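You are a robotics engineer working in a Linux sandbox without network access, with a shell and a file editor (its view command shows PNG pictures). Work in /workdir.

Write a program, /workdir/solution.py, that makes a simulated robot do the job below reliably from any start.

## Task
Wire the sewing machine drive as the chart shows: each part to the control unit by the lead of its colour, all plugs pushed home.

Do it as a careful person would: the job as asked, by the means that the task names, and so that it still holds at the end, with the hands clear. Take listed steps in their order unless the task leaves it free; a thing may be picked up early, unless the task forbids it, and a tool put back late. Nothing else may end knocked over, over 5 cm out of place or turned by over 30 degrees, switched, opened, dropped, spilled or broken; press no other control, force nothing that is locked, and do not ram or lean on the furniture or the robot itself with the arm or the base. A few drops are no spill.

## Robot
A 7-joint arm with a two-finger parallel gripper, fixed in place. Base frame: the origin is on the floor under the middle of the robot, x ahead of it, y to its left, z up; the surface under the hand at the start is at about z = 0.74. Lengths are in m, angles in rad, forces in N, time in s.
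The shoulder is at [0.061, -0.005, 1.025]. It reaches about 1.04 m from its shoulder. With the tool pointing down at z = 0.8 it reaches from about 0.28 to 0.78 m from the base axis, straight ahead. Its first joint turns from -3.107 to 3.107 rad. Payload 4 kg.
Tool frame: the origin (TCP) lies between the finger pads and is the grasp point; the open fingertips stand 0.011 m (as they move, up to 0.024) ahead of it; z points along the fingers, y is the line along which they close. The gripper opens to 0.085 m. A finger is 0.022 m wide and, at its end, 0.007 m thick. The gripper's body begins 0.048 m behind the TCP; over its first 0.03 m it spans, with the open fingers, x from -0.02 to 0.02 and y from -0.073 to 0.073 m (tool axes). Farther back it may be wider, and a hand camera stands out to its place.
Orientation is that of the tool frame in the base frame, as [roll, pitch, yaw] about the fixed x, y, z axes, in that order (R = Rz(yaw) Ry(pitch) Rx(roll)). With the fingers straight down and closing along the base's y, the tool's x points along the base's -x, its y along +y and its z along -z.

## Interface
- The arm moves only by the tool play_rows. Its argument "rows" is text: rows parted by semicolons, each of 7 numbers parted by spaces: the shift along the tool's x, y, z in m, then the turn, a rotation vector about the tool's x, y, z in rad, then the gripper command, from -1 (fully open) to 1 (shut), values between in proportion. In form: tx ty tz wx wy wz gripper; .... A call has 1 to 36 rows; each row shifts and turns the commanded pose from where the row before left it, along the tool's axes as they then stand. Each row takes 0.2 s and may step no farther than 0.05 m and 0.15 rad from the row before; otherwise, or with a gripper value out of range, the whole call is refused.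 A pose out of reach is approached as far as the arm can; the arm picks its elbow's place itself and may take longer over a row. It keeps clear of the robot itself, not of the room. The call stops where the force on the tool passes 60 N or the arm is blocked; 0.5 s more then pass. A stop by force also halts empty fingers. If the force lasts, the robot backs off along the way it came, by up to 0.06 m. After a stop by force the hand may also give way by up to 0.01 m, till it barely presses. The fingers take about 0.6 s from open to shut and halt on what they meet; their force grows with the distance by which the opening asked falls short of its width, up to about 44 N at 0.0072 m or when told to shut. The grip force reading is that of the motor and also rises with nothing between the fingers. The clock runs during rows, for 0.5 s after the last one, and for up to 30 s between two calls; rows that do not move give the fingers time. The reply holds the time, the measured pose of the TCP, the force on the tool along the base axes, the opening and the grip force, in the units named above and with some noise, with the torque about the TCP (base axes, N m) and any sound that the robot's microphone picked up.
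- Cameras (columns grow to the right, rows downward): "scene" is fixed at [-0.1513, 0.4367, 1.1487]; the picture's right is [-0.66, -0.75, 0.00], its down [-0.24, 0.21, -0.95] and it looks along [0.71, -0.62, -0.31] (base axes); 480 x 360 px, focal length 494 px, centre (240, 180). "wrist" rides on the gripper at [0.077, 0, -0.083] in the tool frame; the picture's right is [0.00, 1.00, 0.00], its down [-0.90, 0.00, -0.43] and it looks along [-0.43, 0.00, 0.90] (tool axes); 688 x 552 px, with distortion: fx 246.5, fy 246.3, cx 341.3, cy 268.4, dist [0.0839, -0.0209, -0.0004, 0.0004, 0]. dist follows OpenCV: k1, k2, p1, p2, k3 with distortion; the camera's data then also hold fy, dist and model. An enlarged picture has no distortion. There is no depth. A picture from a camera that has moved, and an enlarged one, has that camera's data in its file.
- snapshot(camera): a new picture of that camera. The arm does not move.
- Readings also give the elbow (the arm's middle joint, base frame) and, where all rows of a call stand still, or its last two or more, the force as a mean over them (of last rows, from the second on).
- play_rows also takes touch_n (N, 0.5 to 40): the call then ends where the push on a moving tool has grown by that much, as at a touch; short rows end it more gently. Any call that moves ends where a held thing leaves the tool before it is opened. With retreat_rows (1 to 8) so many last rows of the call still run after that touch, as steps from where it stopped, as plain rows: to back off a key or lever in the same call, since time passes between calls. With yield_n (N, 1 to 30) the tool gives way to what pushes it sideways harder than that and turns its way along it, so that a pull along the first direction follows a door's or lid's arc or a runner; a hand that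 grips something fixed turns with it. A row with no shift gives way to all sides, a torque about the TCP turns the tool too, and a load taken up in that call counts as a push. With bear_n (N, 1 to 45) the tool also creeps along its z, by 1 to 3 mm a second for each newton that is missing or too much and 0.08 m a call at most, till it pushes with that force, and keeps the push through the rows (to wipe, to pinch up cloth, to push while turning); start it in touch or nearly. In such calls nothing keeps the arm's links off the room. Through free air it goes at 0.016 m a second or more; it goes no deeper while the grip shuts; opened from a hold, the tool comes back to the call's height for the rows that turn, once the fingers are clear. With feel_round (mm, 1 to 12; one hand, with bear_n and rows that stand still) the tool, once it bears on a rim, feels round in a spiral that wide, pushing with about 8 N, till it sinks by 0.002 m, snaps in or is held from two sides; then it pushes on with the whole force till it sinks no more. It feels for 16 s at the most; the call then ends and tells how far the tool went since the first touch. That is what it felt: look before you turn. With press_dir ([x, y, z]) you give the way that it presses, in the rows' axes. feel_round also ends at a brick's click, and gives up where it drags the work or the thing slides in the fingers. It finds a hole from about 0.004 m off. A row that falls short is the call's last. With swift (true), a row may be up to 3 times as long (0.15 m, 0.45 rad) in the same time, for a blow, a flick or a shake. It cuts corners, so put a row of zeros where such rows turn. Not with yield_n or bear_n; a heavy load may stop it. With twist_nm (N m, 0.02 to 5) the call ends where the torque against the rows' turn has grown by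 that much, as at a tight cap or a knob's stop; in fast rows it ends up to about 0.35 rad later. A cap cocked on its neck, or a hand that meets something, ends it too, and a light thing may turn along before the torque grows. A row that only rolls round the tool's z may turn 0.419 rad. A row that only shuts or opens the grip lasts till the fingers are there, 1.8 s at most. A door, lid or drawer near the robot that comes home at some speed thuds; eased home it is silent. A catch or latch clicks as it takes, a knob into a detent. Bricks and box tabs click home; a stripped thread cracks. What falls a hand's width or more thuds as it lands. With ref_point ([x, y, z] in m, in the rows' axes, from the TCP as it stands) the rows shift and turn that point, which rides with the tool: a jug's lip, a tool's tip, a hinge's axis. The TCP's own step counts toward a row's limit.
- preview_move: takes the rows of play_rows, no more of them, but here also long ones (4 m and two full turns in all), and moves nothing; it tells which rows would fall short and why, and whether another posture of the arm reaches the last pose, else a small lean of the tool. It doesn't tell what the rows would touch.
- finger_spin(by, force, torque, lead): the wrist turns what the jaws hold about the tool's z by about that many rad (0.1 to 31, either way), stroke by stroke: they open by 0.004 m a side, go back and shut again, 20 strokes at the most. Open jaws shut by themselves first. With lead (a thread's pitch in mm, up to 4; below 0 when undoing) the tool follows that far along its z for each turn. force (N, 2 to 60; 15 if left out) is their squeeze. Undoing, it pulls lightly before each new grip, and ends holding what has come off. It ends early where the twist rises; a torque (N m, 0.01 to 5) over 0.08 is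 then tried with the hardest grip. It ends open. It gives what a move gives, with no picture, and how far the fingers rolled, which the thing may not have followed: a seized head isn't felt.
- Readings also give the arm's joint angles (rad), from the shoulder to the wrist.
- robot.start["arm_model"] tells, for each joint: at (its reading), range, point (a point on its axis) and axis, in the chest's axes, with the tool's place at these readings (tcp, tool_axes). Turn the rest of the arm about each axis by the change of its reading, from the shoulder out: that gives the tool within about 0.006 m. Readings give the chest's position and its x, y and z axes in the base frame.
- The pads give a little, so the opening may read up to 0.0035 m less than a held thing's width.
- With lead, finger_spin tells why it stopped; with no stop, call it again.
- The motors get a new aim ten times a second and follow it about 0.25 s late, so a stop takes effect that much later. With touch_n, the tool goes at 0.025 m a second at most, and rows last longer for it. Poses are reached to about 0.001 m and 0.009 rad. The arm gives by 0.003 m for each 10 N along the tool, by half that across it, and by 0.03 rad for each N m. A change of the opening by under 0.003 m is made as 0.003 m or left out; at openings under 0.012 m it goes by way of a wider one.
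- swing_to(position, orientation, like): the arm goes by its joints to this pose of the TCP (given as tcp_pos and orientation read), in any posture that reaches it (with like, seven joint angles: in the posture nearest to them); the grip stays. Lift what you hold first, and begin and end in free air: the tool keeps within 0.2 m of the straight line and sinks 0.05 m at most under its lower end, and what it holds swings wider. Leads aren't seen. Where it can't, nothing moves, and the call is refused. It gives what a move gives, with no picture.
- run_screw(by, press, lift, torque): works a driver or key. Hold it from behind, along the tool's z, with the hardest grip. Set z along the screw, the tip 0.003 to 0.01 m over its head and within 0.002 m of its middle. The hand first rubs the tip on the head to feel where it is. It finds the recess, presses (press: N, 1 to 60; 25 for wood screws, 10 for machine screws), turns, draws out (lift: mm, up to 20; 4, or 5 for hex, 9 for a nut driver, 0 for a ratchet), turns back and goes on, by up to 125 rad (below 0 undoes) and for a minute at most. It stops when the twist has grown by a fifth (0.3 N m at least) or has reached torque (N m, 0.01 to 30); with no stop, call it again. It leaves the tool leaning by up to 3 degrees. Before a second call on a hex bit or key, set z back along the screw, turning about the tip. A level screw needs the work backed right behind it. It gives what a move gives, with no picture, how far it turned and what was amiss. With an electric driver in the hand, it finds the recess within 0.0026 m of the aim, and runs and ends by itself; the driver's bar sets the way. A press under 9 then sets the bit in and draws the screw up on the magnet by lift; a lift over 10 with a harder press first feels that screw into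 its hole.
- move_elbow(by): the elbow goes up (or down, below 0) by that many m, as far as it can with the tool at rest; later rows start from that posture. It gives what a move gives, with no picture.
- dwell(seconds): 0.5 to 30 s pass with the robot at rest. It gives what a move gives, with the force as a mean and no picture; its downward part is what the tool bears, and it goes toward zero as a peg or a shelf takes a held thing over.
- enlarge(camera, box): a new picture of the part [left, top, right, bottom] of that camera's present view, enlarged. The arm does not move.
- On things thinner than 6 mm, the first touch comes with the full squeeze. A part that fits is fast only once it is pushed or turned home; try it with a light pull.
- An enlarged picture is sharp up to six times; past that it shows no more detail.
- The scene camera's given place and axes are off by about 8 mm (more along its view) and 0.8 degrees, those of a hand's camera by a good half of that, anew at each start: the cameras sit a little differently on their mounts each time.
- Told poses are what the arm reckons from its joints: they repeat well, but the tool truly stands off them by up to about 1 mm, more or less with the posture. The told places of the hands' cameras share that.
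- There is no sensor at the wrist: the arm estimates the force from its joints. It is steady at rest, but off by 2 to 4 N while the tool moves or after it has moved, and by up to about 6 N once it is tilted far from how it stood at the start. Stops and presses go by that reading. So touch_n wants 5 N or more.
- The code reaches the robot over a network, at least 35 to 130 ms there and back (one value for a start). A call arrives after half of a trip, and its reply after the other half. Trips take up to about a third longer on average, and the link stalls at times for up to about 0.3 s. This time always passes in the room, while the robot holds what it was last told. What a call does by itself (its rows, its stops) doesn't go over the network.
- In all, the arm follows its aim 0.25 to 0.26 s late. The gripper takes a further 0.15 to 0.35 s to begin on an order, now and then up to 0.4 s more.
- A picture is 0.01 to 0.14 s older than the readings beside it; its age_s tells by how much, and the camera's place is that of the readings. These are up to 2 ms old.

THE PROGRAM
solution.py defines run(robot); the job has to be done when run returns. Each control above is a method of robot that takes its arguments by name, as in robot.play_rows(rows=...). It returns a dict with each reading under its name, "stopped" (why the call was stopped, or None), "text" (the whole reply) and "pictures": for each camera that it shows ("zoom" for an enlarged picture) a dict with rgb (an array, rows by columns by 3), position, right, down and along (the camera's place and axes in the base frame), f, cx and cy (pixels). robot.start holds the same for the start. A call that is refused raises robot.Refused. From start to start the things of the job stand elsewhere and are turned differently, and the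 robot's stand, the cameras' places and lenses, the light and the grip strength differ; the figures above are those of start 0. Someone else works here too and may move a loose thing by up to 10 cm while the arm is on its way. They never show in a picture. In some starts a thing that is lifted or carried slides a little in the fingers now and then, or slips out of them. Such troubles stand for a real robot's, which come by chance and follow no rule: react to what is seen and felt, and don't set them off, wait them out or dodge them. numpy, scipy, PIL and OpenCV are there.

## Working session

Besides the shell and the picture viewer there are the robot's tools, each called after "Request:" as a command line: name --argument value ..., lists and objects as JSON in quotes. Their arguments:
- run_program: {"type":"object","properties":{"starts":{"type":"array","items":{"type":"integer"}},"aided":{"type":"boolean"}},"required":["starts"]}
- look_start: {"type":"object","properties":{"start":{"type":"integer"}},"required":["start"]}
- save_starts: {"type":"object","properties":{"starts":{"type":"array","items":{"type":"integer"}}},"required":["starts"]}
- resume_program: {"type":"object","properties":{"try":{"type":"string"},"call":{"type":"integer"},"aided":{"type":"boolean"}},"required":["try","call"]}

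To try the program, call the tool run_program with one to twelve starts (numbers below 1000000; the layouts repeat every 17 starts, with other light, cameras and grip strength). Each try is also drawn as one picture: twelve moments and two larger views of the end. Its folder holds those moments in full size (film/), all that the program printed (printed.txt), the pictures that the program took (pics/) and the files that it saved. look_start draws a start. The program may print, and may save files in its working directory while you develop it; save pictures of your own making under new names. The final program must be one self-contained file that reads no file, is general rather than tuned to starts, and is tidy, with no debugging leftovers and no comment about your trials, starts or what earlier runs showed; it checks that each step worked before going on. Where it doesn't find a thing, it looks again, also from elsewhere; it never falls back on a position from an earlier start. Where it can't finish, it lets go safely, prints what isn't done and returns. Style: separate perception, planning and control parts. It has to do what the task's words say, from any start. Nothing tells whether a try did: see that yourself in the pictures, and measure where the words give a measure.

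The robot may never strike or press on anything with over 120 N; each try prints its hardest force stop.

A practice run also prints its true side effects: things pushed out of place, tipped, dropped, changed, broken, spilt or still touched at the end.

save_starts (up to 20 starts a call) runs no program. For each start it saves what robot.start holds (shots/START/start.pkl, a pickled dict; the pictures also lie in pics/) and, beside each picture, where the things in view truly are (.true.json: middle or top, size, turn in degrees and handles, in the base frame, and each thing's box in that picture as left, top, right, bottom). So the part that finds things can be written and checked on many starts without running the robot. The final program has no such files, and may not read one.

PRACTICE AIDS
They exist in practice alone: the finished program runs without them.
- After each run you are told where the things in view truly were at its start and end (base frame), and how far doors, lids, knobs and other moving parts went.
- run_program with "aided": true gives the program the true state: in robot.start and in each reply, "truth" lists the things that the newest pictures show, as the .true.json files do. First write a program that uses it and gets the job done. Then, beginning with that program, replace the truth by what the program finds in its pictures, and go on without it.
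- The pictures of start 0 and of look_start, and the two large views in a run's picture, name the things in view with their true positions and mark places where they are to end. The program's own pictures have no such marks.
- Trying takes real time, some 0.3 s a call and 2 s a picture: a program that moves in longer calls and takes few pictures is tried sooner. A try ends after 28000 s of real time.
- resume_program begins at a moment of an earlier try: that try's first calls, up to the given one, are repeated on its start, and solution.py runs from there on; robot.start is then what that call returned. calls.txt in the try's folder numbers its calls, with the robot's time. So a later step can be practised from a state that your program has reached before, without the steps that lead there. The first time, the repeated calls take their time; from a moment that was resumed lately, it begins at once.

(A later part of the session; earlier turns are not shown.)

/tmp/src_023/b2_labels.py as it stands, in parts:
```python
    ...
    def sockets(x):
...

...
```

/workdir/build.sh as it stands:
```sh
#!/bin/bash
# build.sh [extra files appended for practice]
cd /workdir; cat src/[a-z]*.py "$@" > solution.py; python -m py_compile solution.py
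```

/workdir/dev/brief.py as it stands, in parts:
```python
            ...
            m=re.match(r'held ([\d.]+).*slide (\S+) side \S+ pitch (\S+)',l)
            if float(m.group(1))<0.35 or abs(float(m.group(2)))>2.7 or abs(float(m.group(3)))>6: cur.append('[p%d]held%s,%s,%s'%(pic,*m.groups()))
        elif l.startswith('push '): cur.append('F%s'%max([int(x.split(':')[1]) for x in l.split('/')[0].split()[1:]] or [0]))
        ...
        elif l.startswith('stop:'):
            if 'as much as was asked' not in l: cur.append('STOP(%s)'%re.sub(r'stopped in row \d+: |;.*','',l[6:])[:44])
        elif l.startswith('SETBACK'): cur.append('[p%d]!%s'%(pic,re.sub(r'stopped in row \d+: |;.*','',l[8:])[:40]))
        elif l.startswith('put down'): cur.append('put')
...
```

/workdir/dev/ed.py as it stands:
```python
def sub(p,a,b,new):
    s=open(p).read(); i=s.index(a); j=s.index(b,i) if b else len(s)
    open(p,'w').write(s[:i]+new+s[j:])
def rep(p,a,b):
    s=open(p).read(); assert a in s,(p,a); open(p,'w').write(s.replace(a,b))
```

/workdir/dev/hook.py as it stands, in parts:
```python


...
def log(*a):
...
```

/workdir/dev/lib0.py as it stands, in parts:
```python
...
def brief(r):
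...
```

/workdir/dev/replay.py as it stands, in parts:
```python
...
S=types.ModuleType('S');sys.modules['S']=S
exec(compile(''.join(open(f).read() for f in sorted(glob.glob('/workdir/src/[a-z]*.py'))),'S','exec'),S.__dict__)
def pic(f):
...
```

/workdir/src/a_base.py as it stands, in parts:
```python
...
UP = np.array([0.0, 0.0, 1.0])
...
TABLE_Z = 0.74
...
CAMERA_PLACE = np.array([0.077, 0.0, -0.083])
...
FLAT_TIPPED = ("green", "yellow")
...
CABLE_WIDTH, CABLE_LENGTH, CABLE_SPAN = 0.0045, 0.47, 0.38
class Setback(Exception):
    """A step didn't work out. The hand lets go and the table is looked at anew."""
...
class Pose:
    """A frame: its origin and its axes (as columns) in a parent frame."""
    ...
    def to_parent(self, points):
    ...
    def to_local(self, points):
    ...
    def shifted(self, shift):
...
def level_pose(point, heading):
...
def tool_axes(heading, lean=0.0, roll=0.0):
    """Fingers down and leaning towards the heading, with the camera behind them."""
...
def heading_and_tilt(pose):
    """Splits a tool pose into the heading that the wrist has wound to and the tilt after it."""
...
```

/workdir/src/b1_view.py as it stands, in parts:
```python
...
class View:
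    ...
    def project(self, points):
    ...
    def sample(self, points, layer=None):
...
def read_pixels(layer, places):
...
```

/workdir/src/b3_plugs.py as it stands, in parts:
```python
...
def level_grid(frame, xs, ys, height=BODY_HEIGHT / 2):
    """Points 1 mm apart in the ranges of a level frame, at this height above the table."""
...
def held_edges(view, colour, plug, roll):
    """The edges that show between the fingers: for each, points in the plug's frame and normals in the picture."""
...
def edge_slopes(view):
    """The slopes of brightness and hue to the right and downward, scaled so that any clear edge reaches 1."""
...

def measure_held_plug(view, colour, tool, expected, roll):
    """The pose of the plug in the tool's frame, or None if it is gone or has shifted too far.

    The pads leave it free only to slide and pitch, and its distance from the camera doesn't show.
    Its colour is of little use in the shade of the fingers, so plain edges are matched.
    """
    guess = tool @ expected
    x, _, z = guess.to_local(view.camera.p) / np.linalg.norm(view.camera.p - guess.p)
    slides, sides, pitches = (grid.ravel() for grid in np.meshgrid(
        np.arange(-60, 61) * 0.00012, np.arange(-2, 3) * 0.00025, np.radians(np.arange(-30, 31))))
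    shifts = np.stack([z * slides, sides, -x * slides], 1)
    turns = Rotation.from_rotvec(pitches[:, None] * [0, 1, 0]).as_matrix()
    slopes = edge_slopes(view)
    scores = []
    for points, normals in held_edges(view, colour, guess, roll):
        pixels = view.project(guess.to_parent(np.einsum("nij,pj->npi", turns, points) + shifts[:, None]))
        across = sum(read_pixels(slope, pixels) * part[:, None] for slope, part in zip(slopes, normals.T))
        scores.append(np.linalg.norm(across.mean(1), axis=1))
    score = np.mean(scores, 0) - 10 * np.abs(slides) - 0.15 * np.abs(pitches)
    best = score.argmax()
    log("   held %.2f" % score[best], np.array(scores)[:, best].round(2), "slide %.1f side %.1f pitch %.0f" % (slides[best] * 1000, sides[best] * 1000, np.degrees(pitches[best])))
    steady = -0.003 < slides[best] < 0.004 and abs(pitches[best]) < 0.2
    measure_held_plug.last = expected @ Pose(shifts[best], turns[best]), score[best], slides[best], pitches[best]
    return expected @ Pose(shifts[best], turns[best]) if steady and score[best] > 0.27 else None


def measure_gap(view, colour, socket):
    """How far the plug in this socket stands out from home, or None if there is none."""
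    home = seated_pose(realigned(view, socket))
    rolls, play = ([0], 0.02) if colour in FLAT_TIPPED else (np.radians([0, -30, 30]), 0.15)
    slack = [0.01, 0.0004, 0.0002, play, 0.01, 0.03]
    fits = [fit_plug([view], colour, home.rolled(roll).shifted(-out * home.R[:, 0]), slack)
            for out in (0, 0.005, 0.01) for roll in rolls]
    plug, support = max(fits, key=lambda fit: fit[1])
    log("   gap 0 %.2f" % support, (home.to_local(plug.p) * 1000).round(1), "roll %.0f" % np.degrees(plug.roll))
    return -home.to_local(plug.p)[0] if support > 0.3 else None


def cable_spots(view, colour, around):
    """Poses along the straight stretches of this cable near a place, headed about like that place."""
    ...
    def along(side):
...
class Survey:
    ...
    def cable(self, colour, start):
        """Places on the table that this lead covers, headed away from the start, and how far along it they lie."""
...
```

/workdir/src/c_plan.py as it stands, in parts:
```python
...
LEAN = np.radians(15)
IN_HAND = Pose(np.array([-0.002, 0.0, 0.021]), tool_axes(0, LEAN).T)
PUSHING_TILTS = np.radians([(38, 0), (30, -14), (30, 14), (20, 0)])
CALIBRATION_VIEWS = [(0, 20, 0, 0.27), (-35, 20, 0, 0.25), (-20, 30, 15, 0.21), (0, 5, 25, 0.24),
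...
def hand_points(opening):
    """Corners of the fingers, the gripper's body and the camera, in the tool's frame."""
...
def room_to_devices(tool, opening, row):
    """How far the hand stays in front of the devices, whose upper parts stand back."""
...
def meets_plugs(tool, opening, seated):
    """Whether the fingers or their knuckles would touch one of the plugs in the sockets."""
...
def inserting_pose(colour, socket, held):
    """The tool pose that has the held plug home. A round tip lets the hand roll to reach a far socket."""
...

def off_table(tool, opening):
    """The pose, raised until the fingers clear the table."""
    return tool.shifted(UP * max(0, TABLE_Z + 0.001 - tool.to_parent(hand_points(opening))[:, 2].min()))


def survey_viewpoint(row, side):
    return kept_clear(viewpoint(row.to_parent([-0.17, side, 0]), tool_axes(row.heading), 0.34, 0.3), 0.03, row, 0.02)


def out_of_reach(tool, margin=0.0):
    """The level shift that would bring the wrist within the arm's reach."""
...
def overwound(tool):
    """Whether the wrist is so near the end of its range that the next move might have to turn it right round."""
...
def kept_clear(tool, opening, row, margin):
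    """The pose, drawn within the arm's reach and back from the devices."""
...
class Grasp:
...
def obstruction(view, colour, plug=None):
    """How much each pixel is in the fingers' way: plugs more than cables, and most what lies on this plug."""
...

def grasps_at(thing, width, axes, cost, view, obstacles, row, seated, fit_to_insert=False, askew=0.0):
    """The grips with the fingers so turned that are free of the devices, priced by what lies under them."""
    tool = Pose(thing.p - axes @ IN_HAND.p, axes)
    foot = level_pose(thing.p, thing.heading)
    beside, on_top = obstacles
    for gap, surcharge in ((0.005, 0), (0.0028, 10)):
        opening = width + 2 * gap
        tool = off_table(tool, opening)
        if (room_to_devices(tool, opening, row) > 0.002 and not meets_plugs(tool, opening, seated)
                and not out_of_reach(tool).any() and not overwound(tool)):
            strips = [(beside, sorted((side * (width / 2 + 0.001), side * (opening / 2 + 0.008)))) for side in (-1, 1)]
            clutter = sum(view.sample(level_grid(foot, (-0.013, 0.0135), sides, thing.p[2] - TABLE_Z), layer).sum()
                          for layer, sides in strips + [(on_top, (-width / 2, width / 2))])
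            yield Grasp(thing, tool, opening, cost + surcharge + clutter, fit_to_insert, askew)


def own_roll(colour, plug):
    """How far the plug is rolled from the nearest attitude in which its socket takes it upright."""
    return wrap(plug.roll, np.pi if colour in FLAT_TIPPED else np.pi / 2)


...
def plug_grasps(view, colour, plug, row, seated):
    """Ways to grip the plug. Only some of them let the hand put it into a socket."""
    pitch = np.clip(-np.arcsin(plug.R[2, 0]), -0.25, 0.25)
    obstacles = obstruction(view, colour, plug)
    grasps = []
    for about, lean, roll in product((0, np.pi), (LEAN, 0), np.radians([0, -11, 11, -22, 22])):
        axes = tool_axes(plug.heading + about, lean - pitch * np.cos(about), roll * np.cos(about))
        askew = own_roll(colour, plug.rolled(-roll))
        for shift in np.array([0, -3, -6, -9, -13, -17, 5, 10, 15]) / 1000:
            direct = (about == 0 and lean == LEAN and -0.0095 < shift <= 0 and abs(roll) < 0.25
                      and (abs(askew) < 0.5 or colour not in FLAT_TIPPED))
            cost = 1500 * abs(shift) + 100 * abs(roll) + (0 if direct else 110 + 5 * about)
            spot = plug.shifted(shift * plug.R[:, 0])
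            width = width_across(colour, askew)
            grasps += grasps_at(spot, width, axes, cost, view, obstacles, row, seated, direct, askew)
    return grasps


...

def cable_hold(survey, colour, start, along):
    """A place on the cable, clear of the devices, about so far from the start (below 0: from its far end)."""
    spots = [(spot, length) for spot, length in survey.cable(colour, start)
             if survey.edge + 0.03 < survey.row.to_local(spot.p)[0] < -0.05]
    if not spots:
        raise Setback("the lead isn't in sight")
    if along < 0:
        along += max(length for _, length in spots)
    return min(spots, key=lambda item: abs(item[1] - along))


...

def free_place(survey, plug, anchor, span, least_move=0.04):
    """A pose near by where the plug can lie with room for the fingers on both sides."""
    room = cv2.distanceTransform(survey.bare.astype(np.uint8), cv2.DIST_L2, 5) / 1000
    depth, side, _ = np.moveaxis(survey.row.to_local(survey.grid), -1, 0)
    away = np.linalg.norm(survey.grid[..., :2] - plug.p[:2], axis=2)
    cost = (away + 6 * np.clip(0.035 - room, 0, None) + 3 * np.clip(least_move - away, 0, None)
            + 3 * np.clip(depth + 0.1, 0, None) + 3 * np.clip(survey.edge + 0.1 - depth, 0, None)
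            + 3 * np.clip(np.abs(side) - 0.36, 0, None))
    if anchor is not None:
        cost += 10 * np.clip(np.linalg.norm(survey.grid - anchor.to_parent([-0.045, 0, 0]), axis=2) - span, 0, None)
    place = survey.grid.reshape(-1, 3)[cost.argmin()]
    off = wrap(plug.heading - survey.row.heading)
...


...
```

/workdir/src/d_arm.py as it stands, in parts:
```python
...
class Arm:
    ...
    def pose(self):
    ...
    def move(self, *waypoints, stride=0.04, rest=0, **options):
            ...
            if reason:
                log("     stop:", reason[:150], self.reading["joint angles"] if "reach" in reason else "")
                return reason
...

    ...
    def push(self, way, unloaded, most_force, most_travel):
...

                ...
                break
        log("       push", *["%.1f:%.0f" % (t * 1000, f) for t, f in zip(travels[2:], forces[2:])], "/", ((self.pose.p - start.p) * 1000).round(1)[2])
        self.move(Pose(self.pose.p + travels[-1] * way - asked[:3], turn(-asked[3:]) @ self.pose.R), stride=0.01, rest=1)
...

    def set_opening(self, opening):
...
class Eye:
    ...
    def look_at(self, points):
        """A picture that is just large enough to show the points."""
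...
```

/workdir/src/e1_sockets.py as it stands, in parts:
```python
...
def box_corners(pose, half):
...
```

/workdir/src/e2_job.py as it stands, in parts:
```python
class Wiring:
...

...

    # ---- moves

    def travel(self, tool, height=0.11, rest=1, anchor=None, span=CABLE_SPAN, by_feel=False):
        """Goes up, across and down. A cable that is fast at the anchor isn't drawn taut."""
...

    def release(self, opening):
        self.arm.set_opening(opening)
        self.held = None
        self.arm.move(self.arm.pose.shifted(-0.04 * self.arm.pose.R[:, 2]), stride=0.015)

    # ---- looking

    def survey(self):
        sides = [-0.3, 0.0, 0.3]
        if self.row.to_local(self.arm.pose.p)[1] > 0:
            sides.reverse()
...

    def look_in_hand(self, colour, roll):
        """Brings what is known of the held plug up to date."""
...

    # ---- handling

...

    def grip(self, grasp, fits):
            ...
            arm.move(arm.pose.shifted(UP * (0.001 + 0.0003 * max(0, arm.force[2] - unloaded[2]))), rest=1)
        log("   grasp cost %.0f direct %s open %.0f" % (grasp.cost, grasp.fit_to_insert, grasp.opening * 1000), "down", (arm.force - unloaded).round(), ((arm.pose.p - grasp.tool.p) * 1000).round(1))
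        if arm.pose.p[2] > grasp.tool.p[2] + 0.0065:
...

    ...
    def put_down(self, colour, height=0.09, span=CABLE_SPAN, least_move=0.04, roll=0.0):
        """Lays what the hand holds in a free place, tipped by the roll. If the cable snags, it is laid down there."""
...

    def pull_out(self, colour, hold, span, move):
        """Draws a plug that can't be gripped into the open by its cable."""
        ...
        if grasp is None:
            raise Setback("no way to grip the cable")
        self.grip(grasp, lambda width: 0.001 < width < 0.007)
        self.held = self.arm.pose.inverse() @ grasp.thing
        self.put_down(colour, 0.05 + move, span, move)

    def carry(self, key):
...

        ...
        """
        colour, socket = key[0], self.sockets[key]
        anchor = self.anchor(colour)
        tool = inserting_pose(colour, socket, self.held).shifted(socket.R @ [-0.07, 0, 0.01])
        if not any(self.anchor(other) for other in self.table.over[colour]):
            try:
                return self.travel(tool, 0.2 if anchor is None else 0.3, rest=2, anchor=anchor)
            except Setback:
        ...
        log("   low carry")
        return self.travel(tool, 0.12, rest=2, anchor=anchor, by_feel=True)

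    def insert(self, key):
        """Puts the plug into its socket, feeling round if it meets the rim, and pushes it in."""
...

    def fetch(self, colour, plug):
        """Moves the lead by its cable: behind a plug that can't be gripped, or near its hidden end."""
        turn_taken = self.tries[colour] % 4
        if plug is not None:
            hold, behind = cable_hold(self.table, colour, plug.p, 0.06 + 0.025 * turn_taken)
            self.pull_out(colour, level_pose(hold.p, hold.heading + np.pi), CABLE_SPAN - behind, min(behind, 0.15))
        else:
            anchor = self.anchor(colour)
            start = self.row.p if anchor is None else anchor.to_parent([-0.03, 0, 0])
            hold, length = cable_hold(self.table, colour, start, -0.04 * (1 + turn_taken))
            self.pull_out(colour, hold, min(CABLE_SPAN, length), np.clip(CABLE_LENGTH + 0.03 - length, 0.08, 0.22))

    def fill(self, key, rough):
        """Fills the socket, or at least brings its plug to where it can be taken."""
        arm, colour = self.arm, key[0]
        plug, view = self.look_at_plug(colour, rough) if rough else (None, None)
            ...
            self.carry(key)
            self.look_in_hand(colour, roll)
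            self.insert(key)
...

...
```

View /workdir/dev/m1.png

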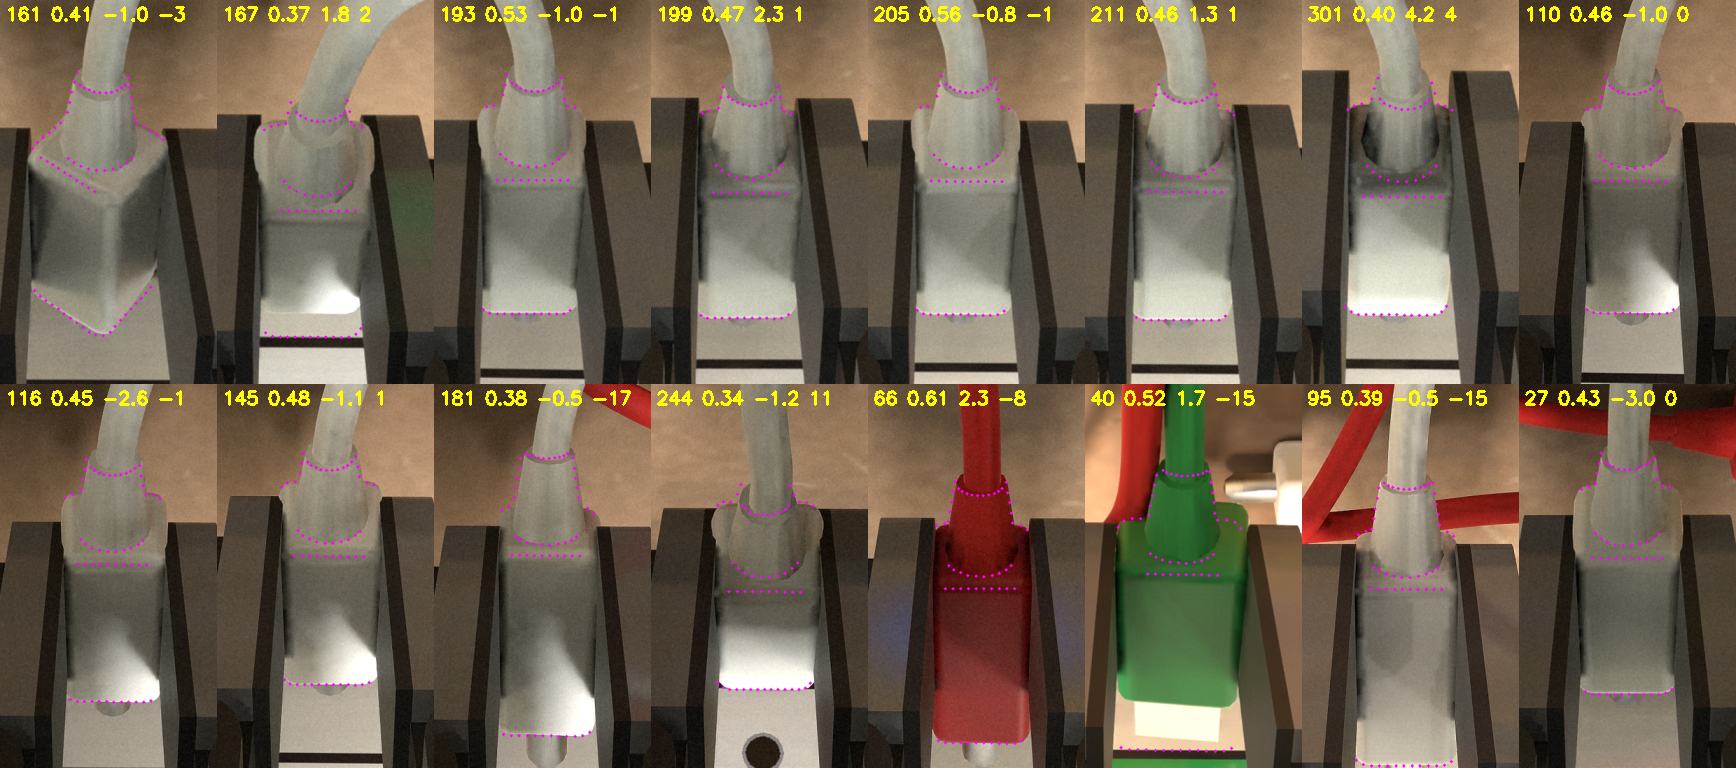

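```bash
cd /workdir && grep -n -A32 "pic 283" runs/024_start9/log.txt | cut -c1-200; grep -n -A12 "pic 261" runs/024_start9/log.txt | cut -c1-220; awk '$1>=283 && $1<=292 || $1==260 || $1==261|| $1==262' runs/024_start9/joints.txt; grep -A8 "pic 142" runs/024_start12/log.txt | cut -c1-250; grep -n "blocked\|passed its" runs/024_start9/calls.txt runs/024_start12/calls.txt | cut -c1-200 | head; head -c 600 runs/024_start9/calls.txt
```

```text
774:      [pic 283]
775-      [pic 284]
776-   measure white [0.73 0.73 0.48 0.47] [0.428  0.2866 0.7533] [ -2.   33.7 138. ]
777-   grasp cost 46 direct True open 23 down [ 0.  1. -1.] [ 0.2  0.4 -0.4]
778-   width 13.1
779-   slide 0.04
780-   low carry
781-      [pic 285]
782-   held 0.38 [0.67 0.01 0.54] slide -0.1 side 0.5 pitch 5
783-     stop: stopped in row 5: the force on the tool changed by as much as was asked; the commanded pose now lies on the row's line, as far along as the tool got 
784-     touch [-8.8 -0.3 -1.5] [ 1.  0. -1.] 
785-     feel [-6.9  0.3 -1. ] [-7.  0.  1.] 
786-     stop: stopped in row 3: the arm was blocked; the commanded pose is now the measured one 
787-     pushed [-4.9  0.1 -1.1] [-36.  -0.  14.] 
788-      [pic 286]
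789-   gap 0 0.96 [-6.4  0.4 -0.3] roll 1
790-       push 0.1:8 0.2:15 0.3:20 0.3:25 0.6:24 0.8:25 / -1.4
791-     behind 0.0079 [ 0.2 -1.2 -1.2] [-1.  0.  0.] 
792-      [pic 287]
793-   gap 0 0.96 [-6.2 -0.2  0. ] roll 2
794-       push 0.1:7 0.2:12 0.3:18 0.3:23 0.4:26 0.6:27 0.5:26 / -1.6
795-     behind 0.0068 [ 0.3 -0.8 -0.4] [-3.  1.  1.] 
796-      [pic 288]
797-   gap 0 0.97 [-6.1 -0.6 -0.2] roll 5
798-       push 0.1:9 0.2:16 0.4:22 0.6:28 0.8:29 1.4:30 / -0.6
799-     behind 0.0079 [ 1.3 -1.  -0.8] [-2. -0. -1.] 
800-      [pic 289]
801-   gap 0 0.95 [-5.2  0.3 -0. ] roll 11
802-       push 0.1:8 0.1:14 0.3:20 0.3:25 0.5:26 0.4:26 / -0.9
803-     behind 0.0 [-0.2 -0.4  1.8] [-1. -1.  3.] 
804-      [pic 290]
805-   gap 0 0.96 [-6.2  0.3 -0.1] roll 14
806-   RESULT ('white', 'part') 6.2
701:      [pic 261]
702-   grasp cost 51 direct False open 13 down [ 1. -1.  7.] [0.7 0.1 3.1]
703-   width 2.9
704-   put down at [-132.   71.    6.] -71
705-     stop: stopped in row 17: the arm was blocked; the commanded pose is now the measured one 
706-   SETBACK stopped in row 17: the arm was blocked; the commanded pose is now the measured one 
707-     stop: stopped in row 6: the arm was blocked; the commanded pose is now the measured one 
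708-   SETBACK stopped in row 6: the arm was blocked; the commanded pose is now the measured one 
709-     stop: stopped in row 6: the arm was blocked; the commanded pose is now the measured one 
710-   SETBACK stopped in row 6: the arm was blocked; the commanded pose is now the measured one 
711-     stop: stopped in row 6: the arm was blocked; the commanded pose is now the measured one 
712-   SETBACK stopped in row 6: the arm was blocked; the commanded pose is now the measured one 
713-     stop: stopped in row 6: the arm was blocked; the commanded pose is now the measured one 
260 0.888 0.766 -0.855 1.124 -2.587 -1.47 -0.85
261 -0.01 0.785 -0.552 1.452 -2.693 -1.028 -0.96
262 0.819 0.85 -1.093 1.124 -2.414 -1.546 -0.962
283 0.119 1.007 -1.325 1.738 -2.117 -1.271 0.803
284 -0.197 1.183 -1.403 1.616 -2.187 -1.274 1.108
285 -0.581 1.192 -1.084 1.487 -2.098 -0.567 0.127
286 -0.033 1.225 -0.97 0.557 -2.311 -1.436 0.37
287 -0.019 1.227 -0.937 0.529 -2.339 -1.45 0.396
288 -0.03 1.211 -0.916 0.567 -2.361 -1.417 0.384
289 -0.03 1.213 -0.92 0.562 -2.361 -1.419 0.38
290 -0.03 1.22 -0.939 0.559 -2.342 -1.428 0.382
291 -0.028 1.216 -0.935 0.567 -2.337 -1.424 0.375
292 -0.023 1.218 -0.913 0.548 -2.367 -1.431 0.394
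      [pic 142]
      [pic 143]
   measure yellow [0.79 0.79 0.67 0.66 0.71 0.71 0.79 0.79] [ 0.5045 -0.1218  0.7488] [-40.1  -0.1  -2.8]
   grasp cost 122 direct False open 31 down [-0. -0.  0.] [0.4 0.2 0.2]
   width 20.5
   put down at [-100.   -3.    6.] -3
     stop: stopped in row 7: the force on the tool passed its limit at 74 N (the readings are from after the stop); the commanded pose is now the measured one 
   SETBACK stopped in row 7: the force on the tool passed its limit at 74 N (the readings are from after the stop); the commanded pose is now the measured one 
      [pic 144]
1 3.3 s play_rows
2 7.9 s swing_to
3 18.7 s swing_to
4 23.5 s swing_to
5 25.7 s play_rows
6 25.8 s enlarge
7 25.9 s enlarge
8 26.1 s preview_move
9 29.6 s play_rows
10 29.7 s enlarge
11 29.8 s preview_move
12 31.8 s play_rows
13 31.9 s enlarge
14 32.0 s preview_move
15 33.8 s play_rows
16 33.9 s enlarge
17 34.0 s preview_move
18 36.7 s play_rows
19 36.8 s enlarge
20 36.9 s preview_move
21 39.4 s play_rows
22 39.5 s enlarge
23 39.6 s preview_move
24 41.9 s play_rows
25 41.9 s enlarge
26 42.1 s preview_move
27 44.1 s play_rows
28 44.2 s enlarge
29 44.3 s preview_move
30 46.5 s play_rows
31 46.6 
```

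```bash
cd /workdir && cat dev/maps.py | head -20; python dev/maps.py 024_start5 0 3 4 7 10 12; grep "^survey" runs/024_start5/log.txt | sed -n '1p;4p;5p;8p;11p;13p' | cut -c1-260
```

```text
import sys,glob
sys.path.insert(0,'/workdir/dev')
from mont import mont
import cv2
fs=sorted(glob.glob(f'/workdir/runs/{sys.argv[1]}/map*.png'))
idx=[int(a) for a in sys.argv[2:]] or range(len(fs))
mont([cv2.imread(fs[i])[:340,150:1150] for i in idx],3,'/workdir/dev/m1.png',0.48,list(idx))
survey t=110 g[(-175,-174,90),(-131,-169,89)] b[(-216,-100,95),(-259,-103,103)] y[(-155,51,-106),(-111,37,-106)] w[(-55,162,-123),(-19,133,-124)] r[(-59,17,105),(-15,29,106)] [-0.206, 0.974, -1.19, 0.918, -2.262, -1.665, 0.164]
survey t=298 b[(-228,-102,97),(-259,-103,102)] y[(-111,37,-106),(-155,51,-106)] w[(-55,162,-124),(-20,132,-124)] r[(-14,30,106),(-59,17,106)] [-0.22, 1.025, -1.335, 0.915, -2.135, -1.73, 0.117]
survey t=333 b[(-259,-103,103),(-228,-101,97)] y[(-155,51,-106),(-111,37,-106)] w[(-12,131,-112),(-55,162,-124)] r[(-59,17,105),(-15,30,106)] [-0.206, 0.979, -1.203, 0.915, -2.251, -1.676, 0.159]
survey t=449 b[(-229,-99,98),(-259,-104,102)] y[(-155,51,-106),(-111,37,-106)] w[(-14,128,-114),(-165,182,-122)] r[(-15,30,106),(-59,17,105)] [-0.171, 0.911, -1.002, 0.916, -2.416, -1.607, 0.227]
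survey t=565 b[(-229,-99,98),(-259,-103,103)] y[(-155,51,-106),(-111,37,-106)] w[(-13,129,-112),(-165,183,-121)] r[(-17,53,49)] [0.902, 0.749, -0.817, 1.133, -2.616, -1.457, -0.834]
survey t=630 b[(-229,-99,98),(-259,-103,102)] y[(-155,51,-106),(-111,37,-106)] w[(-165,182,-121),(-13,129,-114)] [0.915, 0.738, -0.778, 1.136, -2.642, -1.447, -0.822]
```

View /workdir/dev/m1.png

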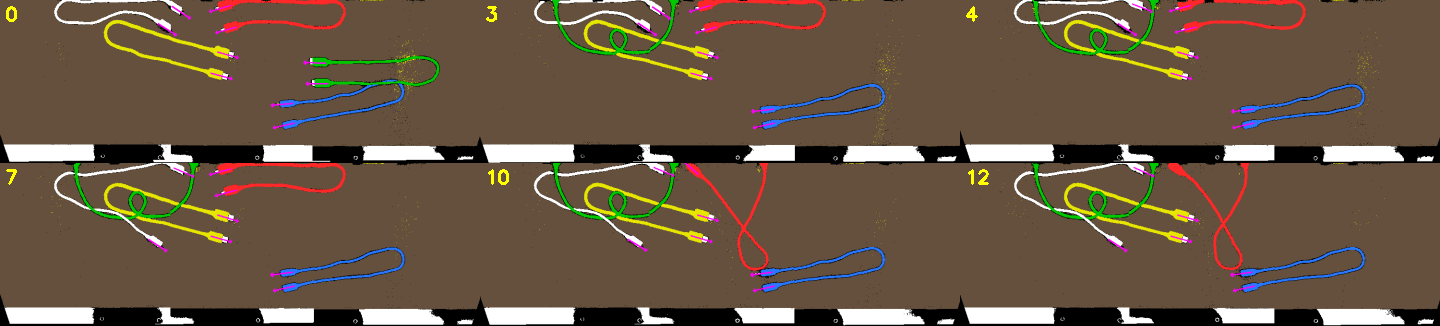

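```bash
cd /workdir && cat > /tmp/e5.py <<'E'
import sys; sys.path.insert(0,'/workdir/dev')
from ed import *
A,B1,B3,C,D,E1,E2=['/workdir/src/'+n+'.py' for n in 'a_base b1_view b3_plugs c_plan d_arm e1_sockets e2_job'.split()]
sub(B3,'def measure_held_plug','def measure_gap','''def measure_held_plug(looks, colour, expected, roll):
    """The pose of the plug in the tool's frame, or None if it is gone or has shifted too far.

    Each look is a view and the tool's pose in it; edges of the background don't recur in the next.
    The pads leave the plug free only to slide and pitch, and its distance from the camera doesn't show.
    """
    sight = expected.to_local(CAMERA_PLACE)
    x, _, z = sight / np.linalg.norm(sight)
    slides, sides, pitches = (grid.ravel() for grid in np.meshgrid(
        np.arange(-60, 61) * 0.00012, np.arange(-2, 3) * 0.00025, np.radians(np.arange(-30, 31))))
    shifts = np.stack([z * slides, sides, -x * slides], 1)
    turns = Rotation.from_rotvec(pitches[:, None] * [0, 1, 0]).as_matrix()
    scores = []
    for view, tool in looks:
        guess, slopes = tool @ expected, edge_slopes(view)
        for points, normals in held_edges(view, colour, guess, roll):
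            pixels = view.project(guess.to_parent(np.einsum("nij,pj->npi", turns, points) + shifts[:, None]))
            across = sum(read_pixels(slope, pixels) * part[:, None] for slope, part in zip(slopes, normals.T))
            scores.append(np.linalg.norm(across.mean(1), axis=1))
    score = np.mean(scores, 0) - 10 * np.abs(slides) - 0.15 * np.abs(pitches)
    best = score.argmax()
    log("   held %.2f" % score[best], "slide %.1f side %.1f pitch %.0f" % (slides[best] * 1000, sides[best] * 1000, np.degrees(pitches[best])), "roll %.0f" % np.degrees(roll), "|", *expected.p.round(5), *Rotation.from_matrix(expected.R).as_rotvec().round(4))
    steady = abs(slides[best]) < 0.004 and abs(pitches[best]) < 0.2
    measure_held_plug.last = expected @ Pose(shifts[best], turns[best]), score[best], slides[best], pitches[best]
    return expected @ Pose(shifts[best], turns[best]) if steady and score[best] > 0.3 else None


''')
sub(E2,'    def look_in_hand','    # ---- handling','''    def look_in_hand(self, key, roll):
        """Brings what is known of the held plug up to date, from two looks on the last stretch to the socket."""
        looks = []
        for distance in (0.12, 0.06):
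            self.travel(self.before(key, distance), 0, rest=2, by_feel=True)
            view = self.eye.look_at(box_corners(self.arm.pose @ self.held, [0.031, 0.012, 0.008]))
            looks.append((view, self.arm.pose))
        held = measure_held_plug(looks, key[0], self.held, roll)
        if held is None:
            raise Setback("the plug isn't in the fingers as it should be")
        self.held = held

''')
rep(E2,'self.look_in_hand(colour, roll)','self.look_in_hand(key, roll)')
rep(E2,'''    # ---- moves
''','''    def before(self, key, distance):
        """The tool pose that has the held plug so far before its place in the socket, and a little higher."""
        socket = self.sockets[key]
        tool = inserting_pose(key[0], socket, self.held).shifted(socket.R @ [-distance, 0, 0.015])
        return tool.shifted(out_of_reach(tool, 0.01))

    # ---- moves
''')
rep(E2,'''        colour, socket = key[0], self.sockets[key]
        anchor = self.anchor(colour)
        tool = inserting_pose(colour, socket, self.held).shifted(socket.R @ [-0.07, 0, 0.01])
''','''        colour = key[0]
        anchor, tool = self.anchor(colour), self.before(key, 0.12)
''')
rep(E2,'0.3, rest=2, anchor=anchor)','0.3, anchor=anchor)')
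rep(E2,'0.12, rest=2, anchor=anchor, by_feel=True)','0.12, anchor=anchor, by_feel=True)')
sub(E2,'    def release','    # ---- looking','''    def release(self, opening):
        """Opens and draws the fingers out along themselves, wider once they are up, so that no cable comes along."""
        arm = self.arm
        arm.set_opening(opening)
        self.held = None
        arm.move(arm.pose.shifted(-0.015 * arm.pose.R[:, 2]), stride=0.008)
        arm.opening = 0.03
        arm.move(kept_clear(arm.pose.shifted(-0.05 * arm.pose.R[:, 2]), arm.opening, self.row, 0.002), stride=0.0125)

''')
rep(E2,'''            raise Setback("no way to grip the cable")''','''            self.failed_grips.append(hold)
            raise Setback("no way to grip the cable")''')
rep(E2,'def pull_out(self, colour, hold, span, move):','def pull_out(self, colour, hold, height, span, move):')
rep(E2,'self.put_down(colour, 0.05 + move, span, move)','self.put_down(colour, height, span, move)')
sub(E2,'    def fetch(','    def fill(','''    def fetch(self, colour, plug):
        """Moves the lead by its cable: behind a plug that can't be gripped, or near its hidden end."""
        extra = 0.025 * (self.tries[colour] % 4)
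        if plug is not None:
            hold, behind = cable_hold(self.table, colour, plug.p, 0.06 + extra, self.failed_grips)
            height = behind + 0.06 if behind < 0.14 else 0.06
            self.pull_out(colour, level_pose(hold.p, hold.heading + np.pi), height, CABLE_SPAN - behind, min(behind, 0.14))
        else:
            anchor = self.anchor(colour)
            start = self.row.p if anchor is None else anchor.to_parent([-0.03, 0, 0])
            hold, length = cable_hold(self.table, colour, start, -0.04 - extra, self.failed_grips)
            move = np.clip(CABLE_LENGTH + 0.03 - length, 0.08, 0.22)
            self.pull_out(colour, hold, 0.05 + move, min(CABLE_SPAN, length), move)

''')
rep(C,'PUSHING_TILTS = np.radians([(38, 0),','PUSHING_TILTS = np.radians([(50, 0), (38, 0),')
sub(C,'def off_table','def survey_viewpoint','''def off_table(tool, opening):
    """The pose, drawn back along the fingers until they clear the table."""
    lacking = max(0, TABLE_Z + 0.001 - tool.to_parent(hand_points(opening))[:, 2].min())
    return tool.shifted(tool.R[:, 2] * lacking / tool.R[2, 2])


''')
sub(C,'def grasps_at','def own_roll','''def grasps_at(thing, width, axes, cost, view, obstacles, row, seated, fit_to_insert=False, askew=0.0, most_rise=0.0048):
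    """The grips with the fingers so turned that are deep enough and free of the devices, priced by what lies under them."""
    deepest = Pose(thing.p - axes @ IN_HAND.p, axes)
    foot = level_pose(thing.p, thing.heading)
    beside, on_top = obstacles
    for gap, surcharge in ((0.005, 0), (0.0028, 10)):
        opening = width + 2 * gap
        tool = off_table(deepest, opening)
        if (tool.p[2] - deepest.p[2] < most_rise and room_to_devices(tool, opening, row) > 0.002
                and not meets_plugs(tool, opening, seated) and not out_of_reach(tool).any() and not overwound(tool)):
            strips = [(beside, sorted((side * (width / 2 + 0.001), side * (opening / 2 + 0.008)))) for side in (-1, 1)]
            clutter = sum(view.sample(level_grid(foot, (-0.013, 0.0135), sides, thing.p[2] - TABLE_Z), layer).sum()
                          for layer, sides in strips + [(on_top, (-width / 2, width / 2))])
            yield Grasp(thing, tool, opening, cost + surcharge + clutter, fit_to_insert, askew)


''')
rep(C,'''            direct = (about == 0 and lean == LEAN and -0.0095 < shift <= 0 and abs(roll) < 0.25
                      and (abs(askew) < 0.5 or colour not in FLAT_TIPPED))''','''            direct = about == 0 and lean == LEAN and -0.01 < shift <= 0 and (abs(askew) < 0.4 or colour not in FLAT_TIPPED)''')
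rep(C,'row, seated, direct, askew)','row, seated, direct, askew,\n                                0.002 if abs(shift) > 0.014 else 0.0048)')
sub(C,'def cable_hold','def free_place','''def cable_tilts(spot):
    """The ways to hold the fingers astride a cable, and what each costs."""
    return [(tool_axes(spot.heading + about, lean), 5 * about + 100 * lean) for about in (0, np.pi) for lean in (0, LEAN, 2 * LEAN)]


def cable_hold(survey, colour, start, along, failed):
    """A place to grip the cable, about so far from the start (below 0: from its far end), and how far it is."""
    spots = [item for item in survey.cable(colour, start) if survey.row.to_local(item[0].p)[0] > survey.edge + 0.03]
    if along < 0:
        along += max((length for _, length in spots), default=0)

    def cost(item):
        return abs(item[1] - along) + 0.1 * sum(np.linalg.norm((item[0].p - pose.p)[:2]) < 0.03 for pose in failed)

    for spot, length in sorted(spots, key=cost):
        if any(room_to_devices(Pose(spot.p + 0.023 * UP, axes), 0.018, survey.row) > 0.006 for axes, _ in cable_tilts(spot)):
            return spot, length
    raise Setback("no free stretch of the lead is in sight")


def cable_grasps(view, colour, around, row, seated):
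    """Ways to grip the cable near a place."""
    obstacles = obstruction(view, colour)
    return [grasp for spot in cable_spots(view, colour, around) for axes, cost in cable_tilts(spot)
            for grasp in grasps_at(spot, CABLE_WIDTH + 0.003, axes, cost + 1000 * np.linalg.norm(spot.p - around.p),
                                   view, obstacles, row, seated, most_rise=0.01)]


''')
rep(C,'3 * np.clip(depth + 0.1, 0, None)','3 * np.clip(depth + np.clip(least_move + 0.03, 0.1, 0.17), 0, None)')
rep(D,'''log("     stop:", reason[:150], self.reading["joint angles"] if "reach" in reason else "")''','''log("     stop:", reason[:70], ";", "" if "as was asked" in reason and "touch_n" in options and options["touch_n"] < 9 else (self.reading["joint angles"], self.reading["tcp_pos"], self.reading["orientation"], self.reading["ft_force"], self.width))''')
rep(D,'''"/", ((self.pose.p - start.p) * 1000).round(1)[2])''','''"/", ((self.pose.p - start.p) * 1000).round(1)[2], self.reading["joint angles"])''')
rep(E2,'''"down", (arm.force''','''"tilt", np.degrees(heading_and_tilt(grasp.tool)[1]).round(), "down", (arm.force''')
b='/workdir/dev/brief.py'
rep(b,"if 'as much as was asked' not in l:","if 'changed by as' not in l or '[' in l:")
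rep(b,"<0.35 or abs","<0.4 or abs")
rep(b,"l[6:])[:44])","l[6:]).replace('the force on the tool ','')[:30])")
rep(b,"l[8:])[:40])","l[8:]).replace('the force on the tool ','')[:28])")
E
python /tmp/e5.py && ./build.sh dev/hook.py && grep -n "def cable_spots" -A22 src/b3_plugs.py | grep -n "linspace"
```

```text
9:259-        offsets = np.einsum("hij,pj->hpi", axes, [[x, side, 0] for x in np.linspace(-0.012, 0.012, 9)])
```

```bash
cd /workdir && sed -i 's/for x in np.linspace(-0.012, 0.012, 9)/for x in np.linspace(-0.009, 0.009, 7)/' src/b3_plugs.py && ./build.sh dev/hook.py
```

```text
(no output)
```

Request:
run_program --starts '[5,9,8,11,16,12]'

```text
start 5: the program ran to its end; ended at 1298 s after 760 calls; force stops 0; side effects: none; picture: runs/025_start5/film.png
truly, at the start (base frame, m): green lead middle [0.646, 0.095, 0.744]; green plug middle [0.532, 0.175, 0.746], turned 46.0 degrees; green plug middle [0.559, 0.209, 0.746], turned 45.0 degrees; blue lead middle [0.551, 0.103, 0.743]; blue plug middle [0.421, 0.163, 0.746], turned 58.0 degrees; blue plug middle [0.447, 0.197, 0.746], turned 50.0 degrees; yellow lead middle [0.34, 0.475, 0.743]; yellow plug middle [0.388, 0.342, 0.746], turned -151.0 degrees; yellow plug middle [0.428, 0.364, 0.746], turned -151.0 degrees; white lead middle [0.322, 0.598, 0.743]; white plug middle [0.38, 0.488, 0.746], turned -168.0 degrees; white plug middle [0.425, 0.498, 0.746], turned -168.0 degrees; red lead middle [0.593, 0.32, 0.743]; red plug middle [0.479, 0.389, 0.746], turned 61.0 degrees; red plug middle [0.501, 0.429, 0.746], turned 61.0 degrees
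truly, at the end (base frame, m): green lead middle [0.305, 0.489, 0.758]; green plug middle [0.287, 0.647, 0.782], turned -44.0 degrees; green plug middle [0.464, 0.47, 0.782], turned -45.0 degrees; blue lead middle [0.35, 0.395, 0.757]; blue plug middle [0.393, 0.542, 0.782], turned -45.0 degrees; blue plug middle [0.494, 0.441, 0.782], turned -45.0 degrees; yellow lead middle [0.489, 0.26, 0.757]; yellow plug middle [0.647, 0.287, 0.782], turned -45.0 degrees; yellow plug middle [0.524, 0.41, 0.782], turned -44.0 degrees; white lead middle [0.593, 0.188, 0.774]; white plug middle [0.78, 0.151, 0.783], turned -133.0 degrees; white plug middle [0.552, 0.379, 0.782], turned -44.0 degrees; red lead middle [0.575, 0.201, 0.759]; red plug middle [0.717, 0.215, 0.782], turned -45.0 degrees; red plug middle [0.582, 0.35, 0.782], turned -44.0 degrees
All ten plugs are home.

start 9: the program ran to its end; ended at 970 s after 563 calls; force stops 0; side effects: none; picture: runs/025_start9/film.png
truly, at the start (base frame, m): green lead middle [0.617, 0.043, 0.743]; green plug middle [0.544, 0.164, 0.746], turned 22.0 degrees; green plug middle [0.587, 0.181, 0.746], turned 22.0 degrees; blue lead middle [0.583, 0.16, 0.745]; blue plug middle [0.466, 0.234, 0.746], turned 51.0 degrees; blue plug middle [0.495, 0.27, 0.746], turned 51.0 degrees; yellow lead middle [0.333, 0.426, 0.744]; yellow plug middle [0.401, 0.301, 0.746], turned -144.0 degrees; yellow plug middle [0.435, 0.33, 0.746], turned -138.0 degrees; white lead middle [0.306, 0.52, 0.744]; white plug middle [0.421, 0.444, 0.746], turned -115.0 degrees; white plug middle [0.442, 0.482, 0.746], turned -114.0 degrees; red lead middle [0.651, 0.217, 0.743]; red plug middle [0.542, 0.306, 0.746], turned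 41.0 degrees; red plug middle [0.577, 0.336, 0.746], turned 41.0 degrees
truly, at the end (base frame, m): green lead middle [0.375, 0.483, 0.784]; green plug middle [0.287, 0.647, 0.782], turned -44.0 degrees; green plug middle [0.465, 0.469, 0.782], turned -43.0 degrees; blue lead middle [0.441, 0.407, 0.776]; blue plug middle [0.393, 0.541, 0.782], turned -44.0 degrees; blue plug middle [0.494, 0.44, 0.782], turned -45.0 degrees; yellow lead middle [0.485, 0.264, 0.758]; yellow plug middle [0.647, 0.287, 0.782], turned -46.0 degrees; yellow plug middle [0.524, 0.41, 0.782], turned -45.0 degrees; white lead middle [0.592, 0.27, 0.784]; white plug middle [0.78, 0.151, 0.782], turned -46.0 degrees; white plug middle [0.551, 0.38, 0.782], turned -48.0 degrees; red lead middle [0.555, 0.193, 0.758]; red plug middle [0.582, 0.35, 0.782], turned -44.0 degrees; red plug middle [0.717, 0.215, 0.782], turned -45.0 degrees
All ten plugs are home.

start 8: the program ran to its end; ended at 1162 s after 696 calls; force stops 0; side effects: none; picture: runs/025_start8/film.png
truly, at the start (base frame, m): green lead middle [0.702, 0.034, 0.743]; green plug middle [0.568, 0.079, 0.746], turned 62.0 degrees; green plug middle [0.59, 0.12, 0.746], turned 62.0 degrees; blue lead middle [0.484, 0.094, 0.743]; blue plug middle [0.365, 0.172, 0.746], turned 47.0 degrees; blue plug middle [0.396, 0.206, 0.746], turned 47.0 degrees; yellow lead middle [0.344, 0.323, 0.743]; yellow plug middle [0.43, 0.238, 0.746], turned -154.0 degrees; yellow plug middle [0.471, 0.258, 0.746], turned -154.0 degrees; white lead middle [0.233, 0.444, 0.743]; white plug middle [0.336, 0.349, 0.746], turned -123.0 degrees; white plug middle [0.361, 0.388, 0.746], turned -123.0 degrees; red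 lead middle [0.57, 0.077, 0.747]; red plug middle [0.515, 0.204, 0.746], turned 13.0 degrees; red plug middle [0.56, 0.214, 0.746], turned 13.0 degrees
truly, at the end (base frame, m): green lead middle [0.394, 0.404, 0.768]; green plug middle [0.287, 0.576, 0.782], turned -43.0 degrees; green plug middle [0.464, 0.399, 0.782], turned -43.0 degrees; blue lead middle [0.347, 0.327, 0.762]; blue plug middle [0.393, 0.471, 0.782], turned -45.0 degrees; blue plug middle [0.494, 0.37, 0.782], turned -45.0 degrees; yellow lead middle [0.513, 0.172, 0.763]; yellow plug middle [0.647, 0.217, 0.782], turned -47.0 degrees; yellow plug middle [0.524, 0.34, 0.782], turned -45.0 degrees; white lead middle [0.614, 0.208, 0.777]; white plug middle [0.779, 0.081, 0.782], turned -49.0 degrees; white plug middle [0.552, 0.309, 0.781], turned -45.0 degrees; red lead middle [0.56, 0.117, 0.762]; red plug middle [0.581, 0.279, 0.781], turned -45.0 degrees; red plug middle [0.717, 0.144, 0.781], turned -45.0 degrees
All ten plugs are home.

start 11: the program ran to its end; ended at 2512 s after 1486 calls; force stops 0; side effects: none; picture: runs/025_start11/film.png
truly, at the start (base frame, m): green lead middle [0.679, -0.014, 0.743]; green plug middle [0.601, 0.104, 0.747], turned 24.0 degrees; green plug middle [0.64, 0.121, 0.746], turned 26.0 degrees; blue lead middle [0.531, 0.177, 0.743]; blue plug middle [0.407, 0.198, 0.746], turned 72.0 degrees; blue plug middle [0.422, 0.241, 0.746], turned 72.0 degrees; yellow lead middle [0.359, 0.335, 0.743]; yellow plug middle [0.484, 0.268, 0.746], turned -108.0 degrees; yellow plug middle [0.499, 0.312, 0.746], turned -108.0 degrees; white lead middle [0.381, 0.504, 0.743]; white plug middle [0.474, 0.41, 0.746], turned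 -141.0 degrees; white plug middle [0.502, 0.428, 0.746], turned -145.0 degrees; red lead middle [0.668, 0.149, 0.743]; red plug middle [0.565, 0.243, 0.746], turned 38.0 degrees; red plug middle [0.601, 0.271, 0.746], turned 38.0 degrees
truly, at the end (base frame, m): green lead middle [0.372, 0.417, 0.758]; green plug middle [0.357, 0.577, 0.782], turned -45.0 degrees; green plug middle [0.535, 0.399, 0.782], turned -45.0 degrees; blue lead middle [0.512, 0.313, 0.771]; blue plug middle [0.464, 0.471, 0.782], turned -44.0 degrees; blue plug middle [0.565, 0.37, 0.782], turned -45.0 degrees; yellow lead middle [0.57, 0.2, 0.762]; yellow plug middle [0.718, 0.216, 0.782], turned -45.0 degrees; yellow plug middle [0.594, 0.34, 0.782], turned -45.0 degrees; white lead middle [0.653, 0.138, 0.763]; white plug middle [0.623, 0.309, 0.781], turned 135.0 degrees; white plug middle [0.851, 0.081, 0.781], turned -27.0 degrees; red lead middle [0.629, 0.162, 0.769]; red plug middle [0.787, 0.144, 0.781], turned -45.0 degrees; red plug middle [0.652, 0.279, 0.782], turned -45.0 degrees
All ten plugs are home.

start 16: the program ran to its end; ended at 1144 s after 658 calls; force stops 0; side effects: none; picture: runs/025_start16/film.png
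truly, at the start (base frame, m): green lead middle [0.655, 0.118, 0.743]; green plug middle [0.559, 0.222, 0.746], turned 33.0 degrees; green plug middle [0.597, 0.248, 0.746], turned 33.0 degrees; blue lead middle [0.534, 0.147, 0.743]; blue plug middle [0.407, 0.179, 0.746], turned 85.0 degrees; blue plug middle [0.412, 0.225, 0.746], turned 85.0 degrees; yellow lead middle [0.299, 0.424, 0.743]; yellow plug middle [0.358, 0.295, 0.746], turned -146.0 degrees; yellow plug middle [0.396, 0.322, 0.746], turned -146.0 degrees; white lead middle [0.286, 0.549, 0.743]; white plug middle [0.399, 0.475, 0.746], turned -113.0 degrees; white plug middle [0.421, 0.502, 0.746], turned -114.0 degrees; red lead middle [0.602, 0.212, 0.744]; red plug middle [0.498, 0.299, 0.746], turned 43.0 degrees; red plug middle [0.531, 0.331, 0.746], turned 43.0 degrees
truly, at the end (base frame, m): green lead middle [0.353, 0.501, 0.772]; green plug middle [0.429, 0.505, 0.782], turned -43.0 degrees; blue lead middle [0.301, 0.447, 0.76]; blue plug middle [0.358, 0.577, 0.782], turned -45.0 degrees; blue plug middle [0.459, 0.476, 0.782], turned -45.0 degrees; yellow lead middle [0.456, 0.29, 0.763]; yellow plug middle [0.612, 0.322, 0.782], turned -45.0 degrees; yellow plug middle [0.488, 0.446, 0.782], turned -45.0 degrees; white lead middle [0.558, 0.299, 0.776]; white plug middle [0.744, 0.187, 0.782], turned -49.0 degrees; white plug middle [0.517, 0.415, 0.782], turned 135.0 degrees; red lead middle [0.507, 0.299, 0.768]; red plug middle [0.546, 0.385, 0.782], turned -45.0 degrees; red plug middle [0.681, 0.25, 0.782], turned -46.0 degrees
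All ten plugs are home.

start 12: the program ran to its end; ended at 1903 s after 1095 calls; force stops 0; side effects: none; picture: runs/025_start12/film.png
truly, at the start (base frame, m): green lead middle [0.432, -0.32, 0.743]; green plug middle [0.4, -0.18, 0.746], turned 7.0 degrees; green plug middle [0.419, -0.186, 0.746], turned 16.0 degrees; blue lead middle [0.281, -0.334, 0.742]; blue plug middle [0.304, -0.194, 0.746], turned -19.0 degrees; blue plug middle [0.348, -0.208, 0.746], turned -19.0 degrees; yellow lead middle [0.432, 0.045, 0.743]; yellow plug middle [0.356, -0.074, 0.746], turned 160.0 degrees; yellow plug middle [0.398, -0.094, 0.746], turned 156.0 degrees; white lead middle [0.432, 0.139, 0.745]; white plug middle [0.482, 0.01, 0.747], turned -148.0 degrees; white plug middle [0.517, 0.026, 0.747], turned -153.0 degrees; red lead middle [0.498, -0.227, 0.743]; red plug middle [0.503, -0.09, 0.746], turned -6.0 degrees; red plug middle [0.549, -0.094, 0.746], turned -14.0 degrees
truly, at the end (base frame, m): green lead middle [0.437, 0.13, 0.76]; green plug middle [0.56, 0.255, 0.782], turned -89.0 degrees; green plug middle [0.56, 0.004, 0.782], turned -90.0 degrees; blue lead middle [0.426, 0.036, 0.76]; blue plug middle [0.561, 0.105, 0.782], turned -90.0 degrees; blue plug middle [0.561, -0.038, 0.782], turned -90.0 degrees; yellow lead middle [0.342, -0.209, 0.734]; yellow plug middle [0.559, -0.254, 0.782], turned -92.0 degrees; white lead middle [0.487, -0.286, 0.758]; white plug middle [0.559, -0.445, 0.782], turned -90.0 degrees; white plug middle [0.559, -0.122, 0.782], turned -90.0 degrees; red lead middle [0.484, -0.239, 0.76]; red plug middle [0.558, -0.164, 0.781], turned 88.0 degrees; red plug middle [0.542, -0.118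, 0.749], turned 151.0 degrees
Not home: yellow at the unit, red at the part
```

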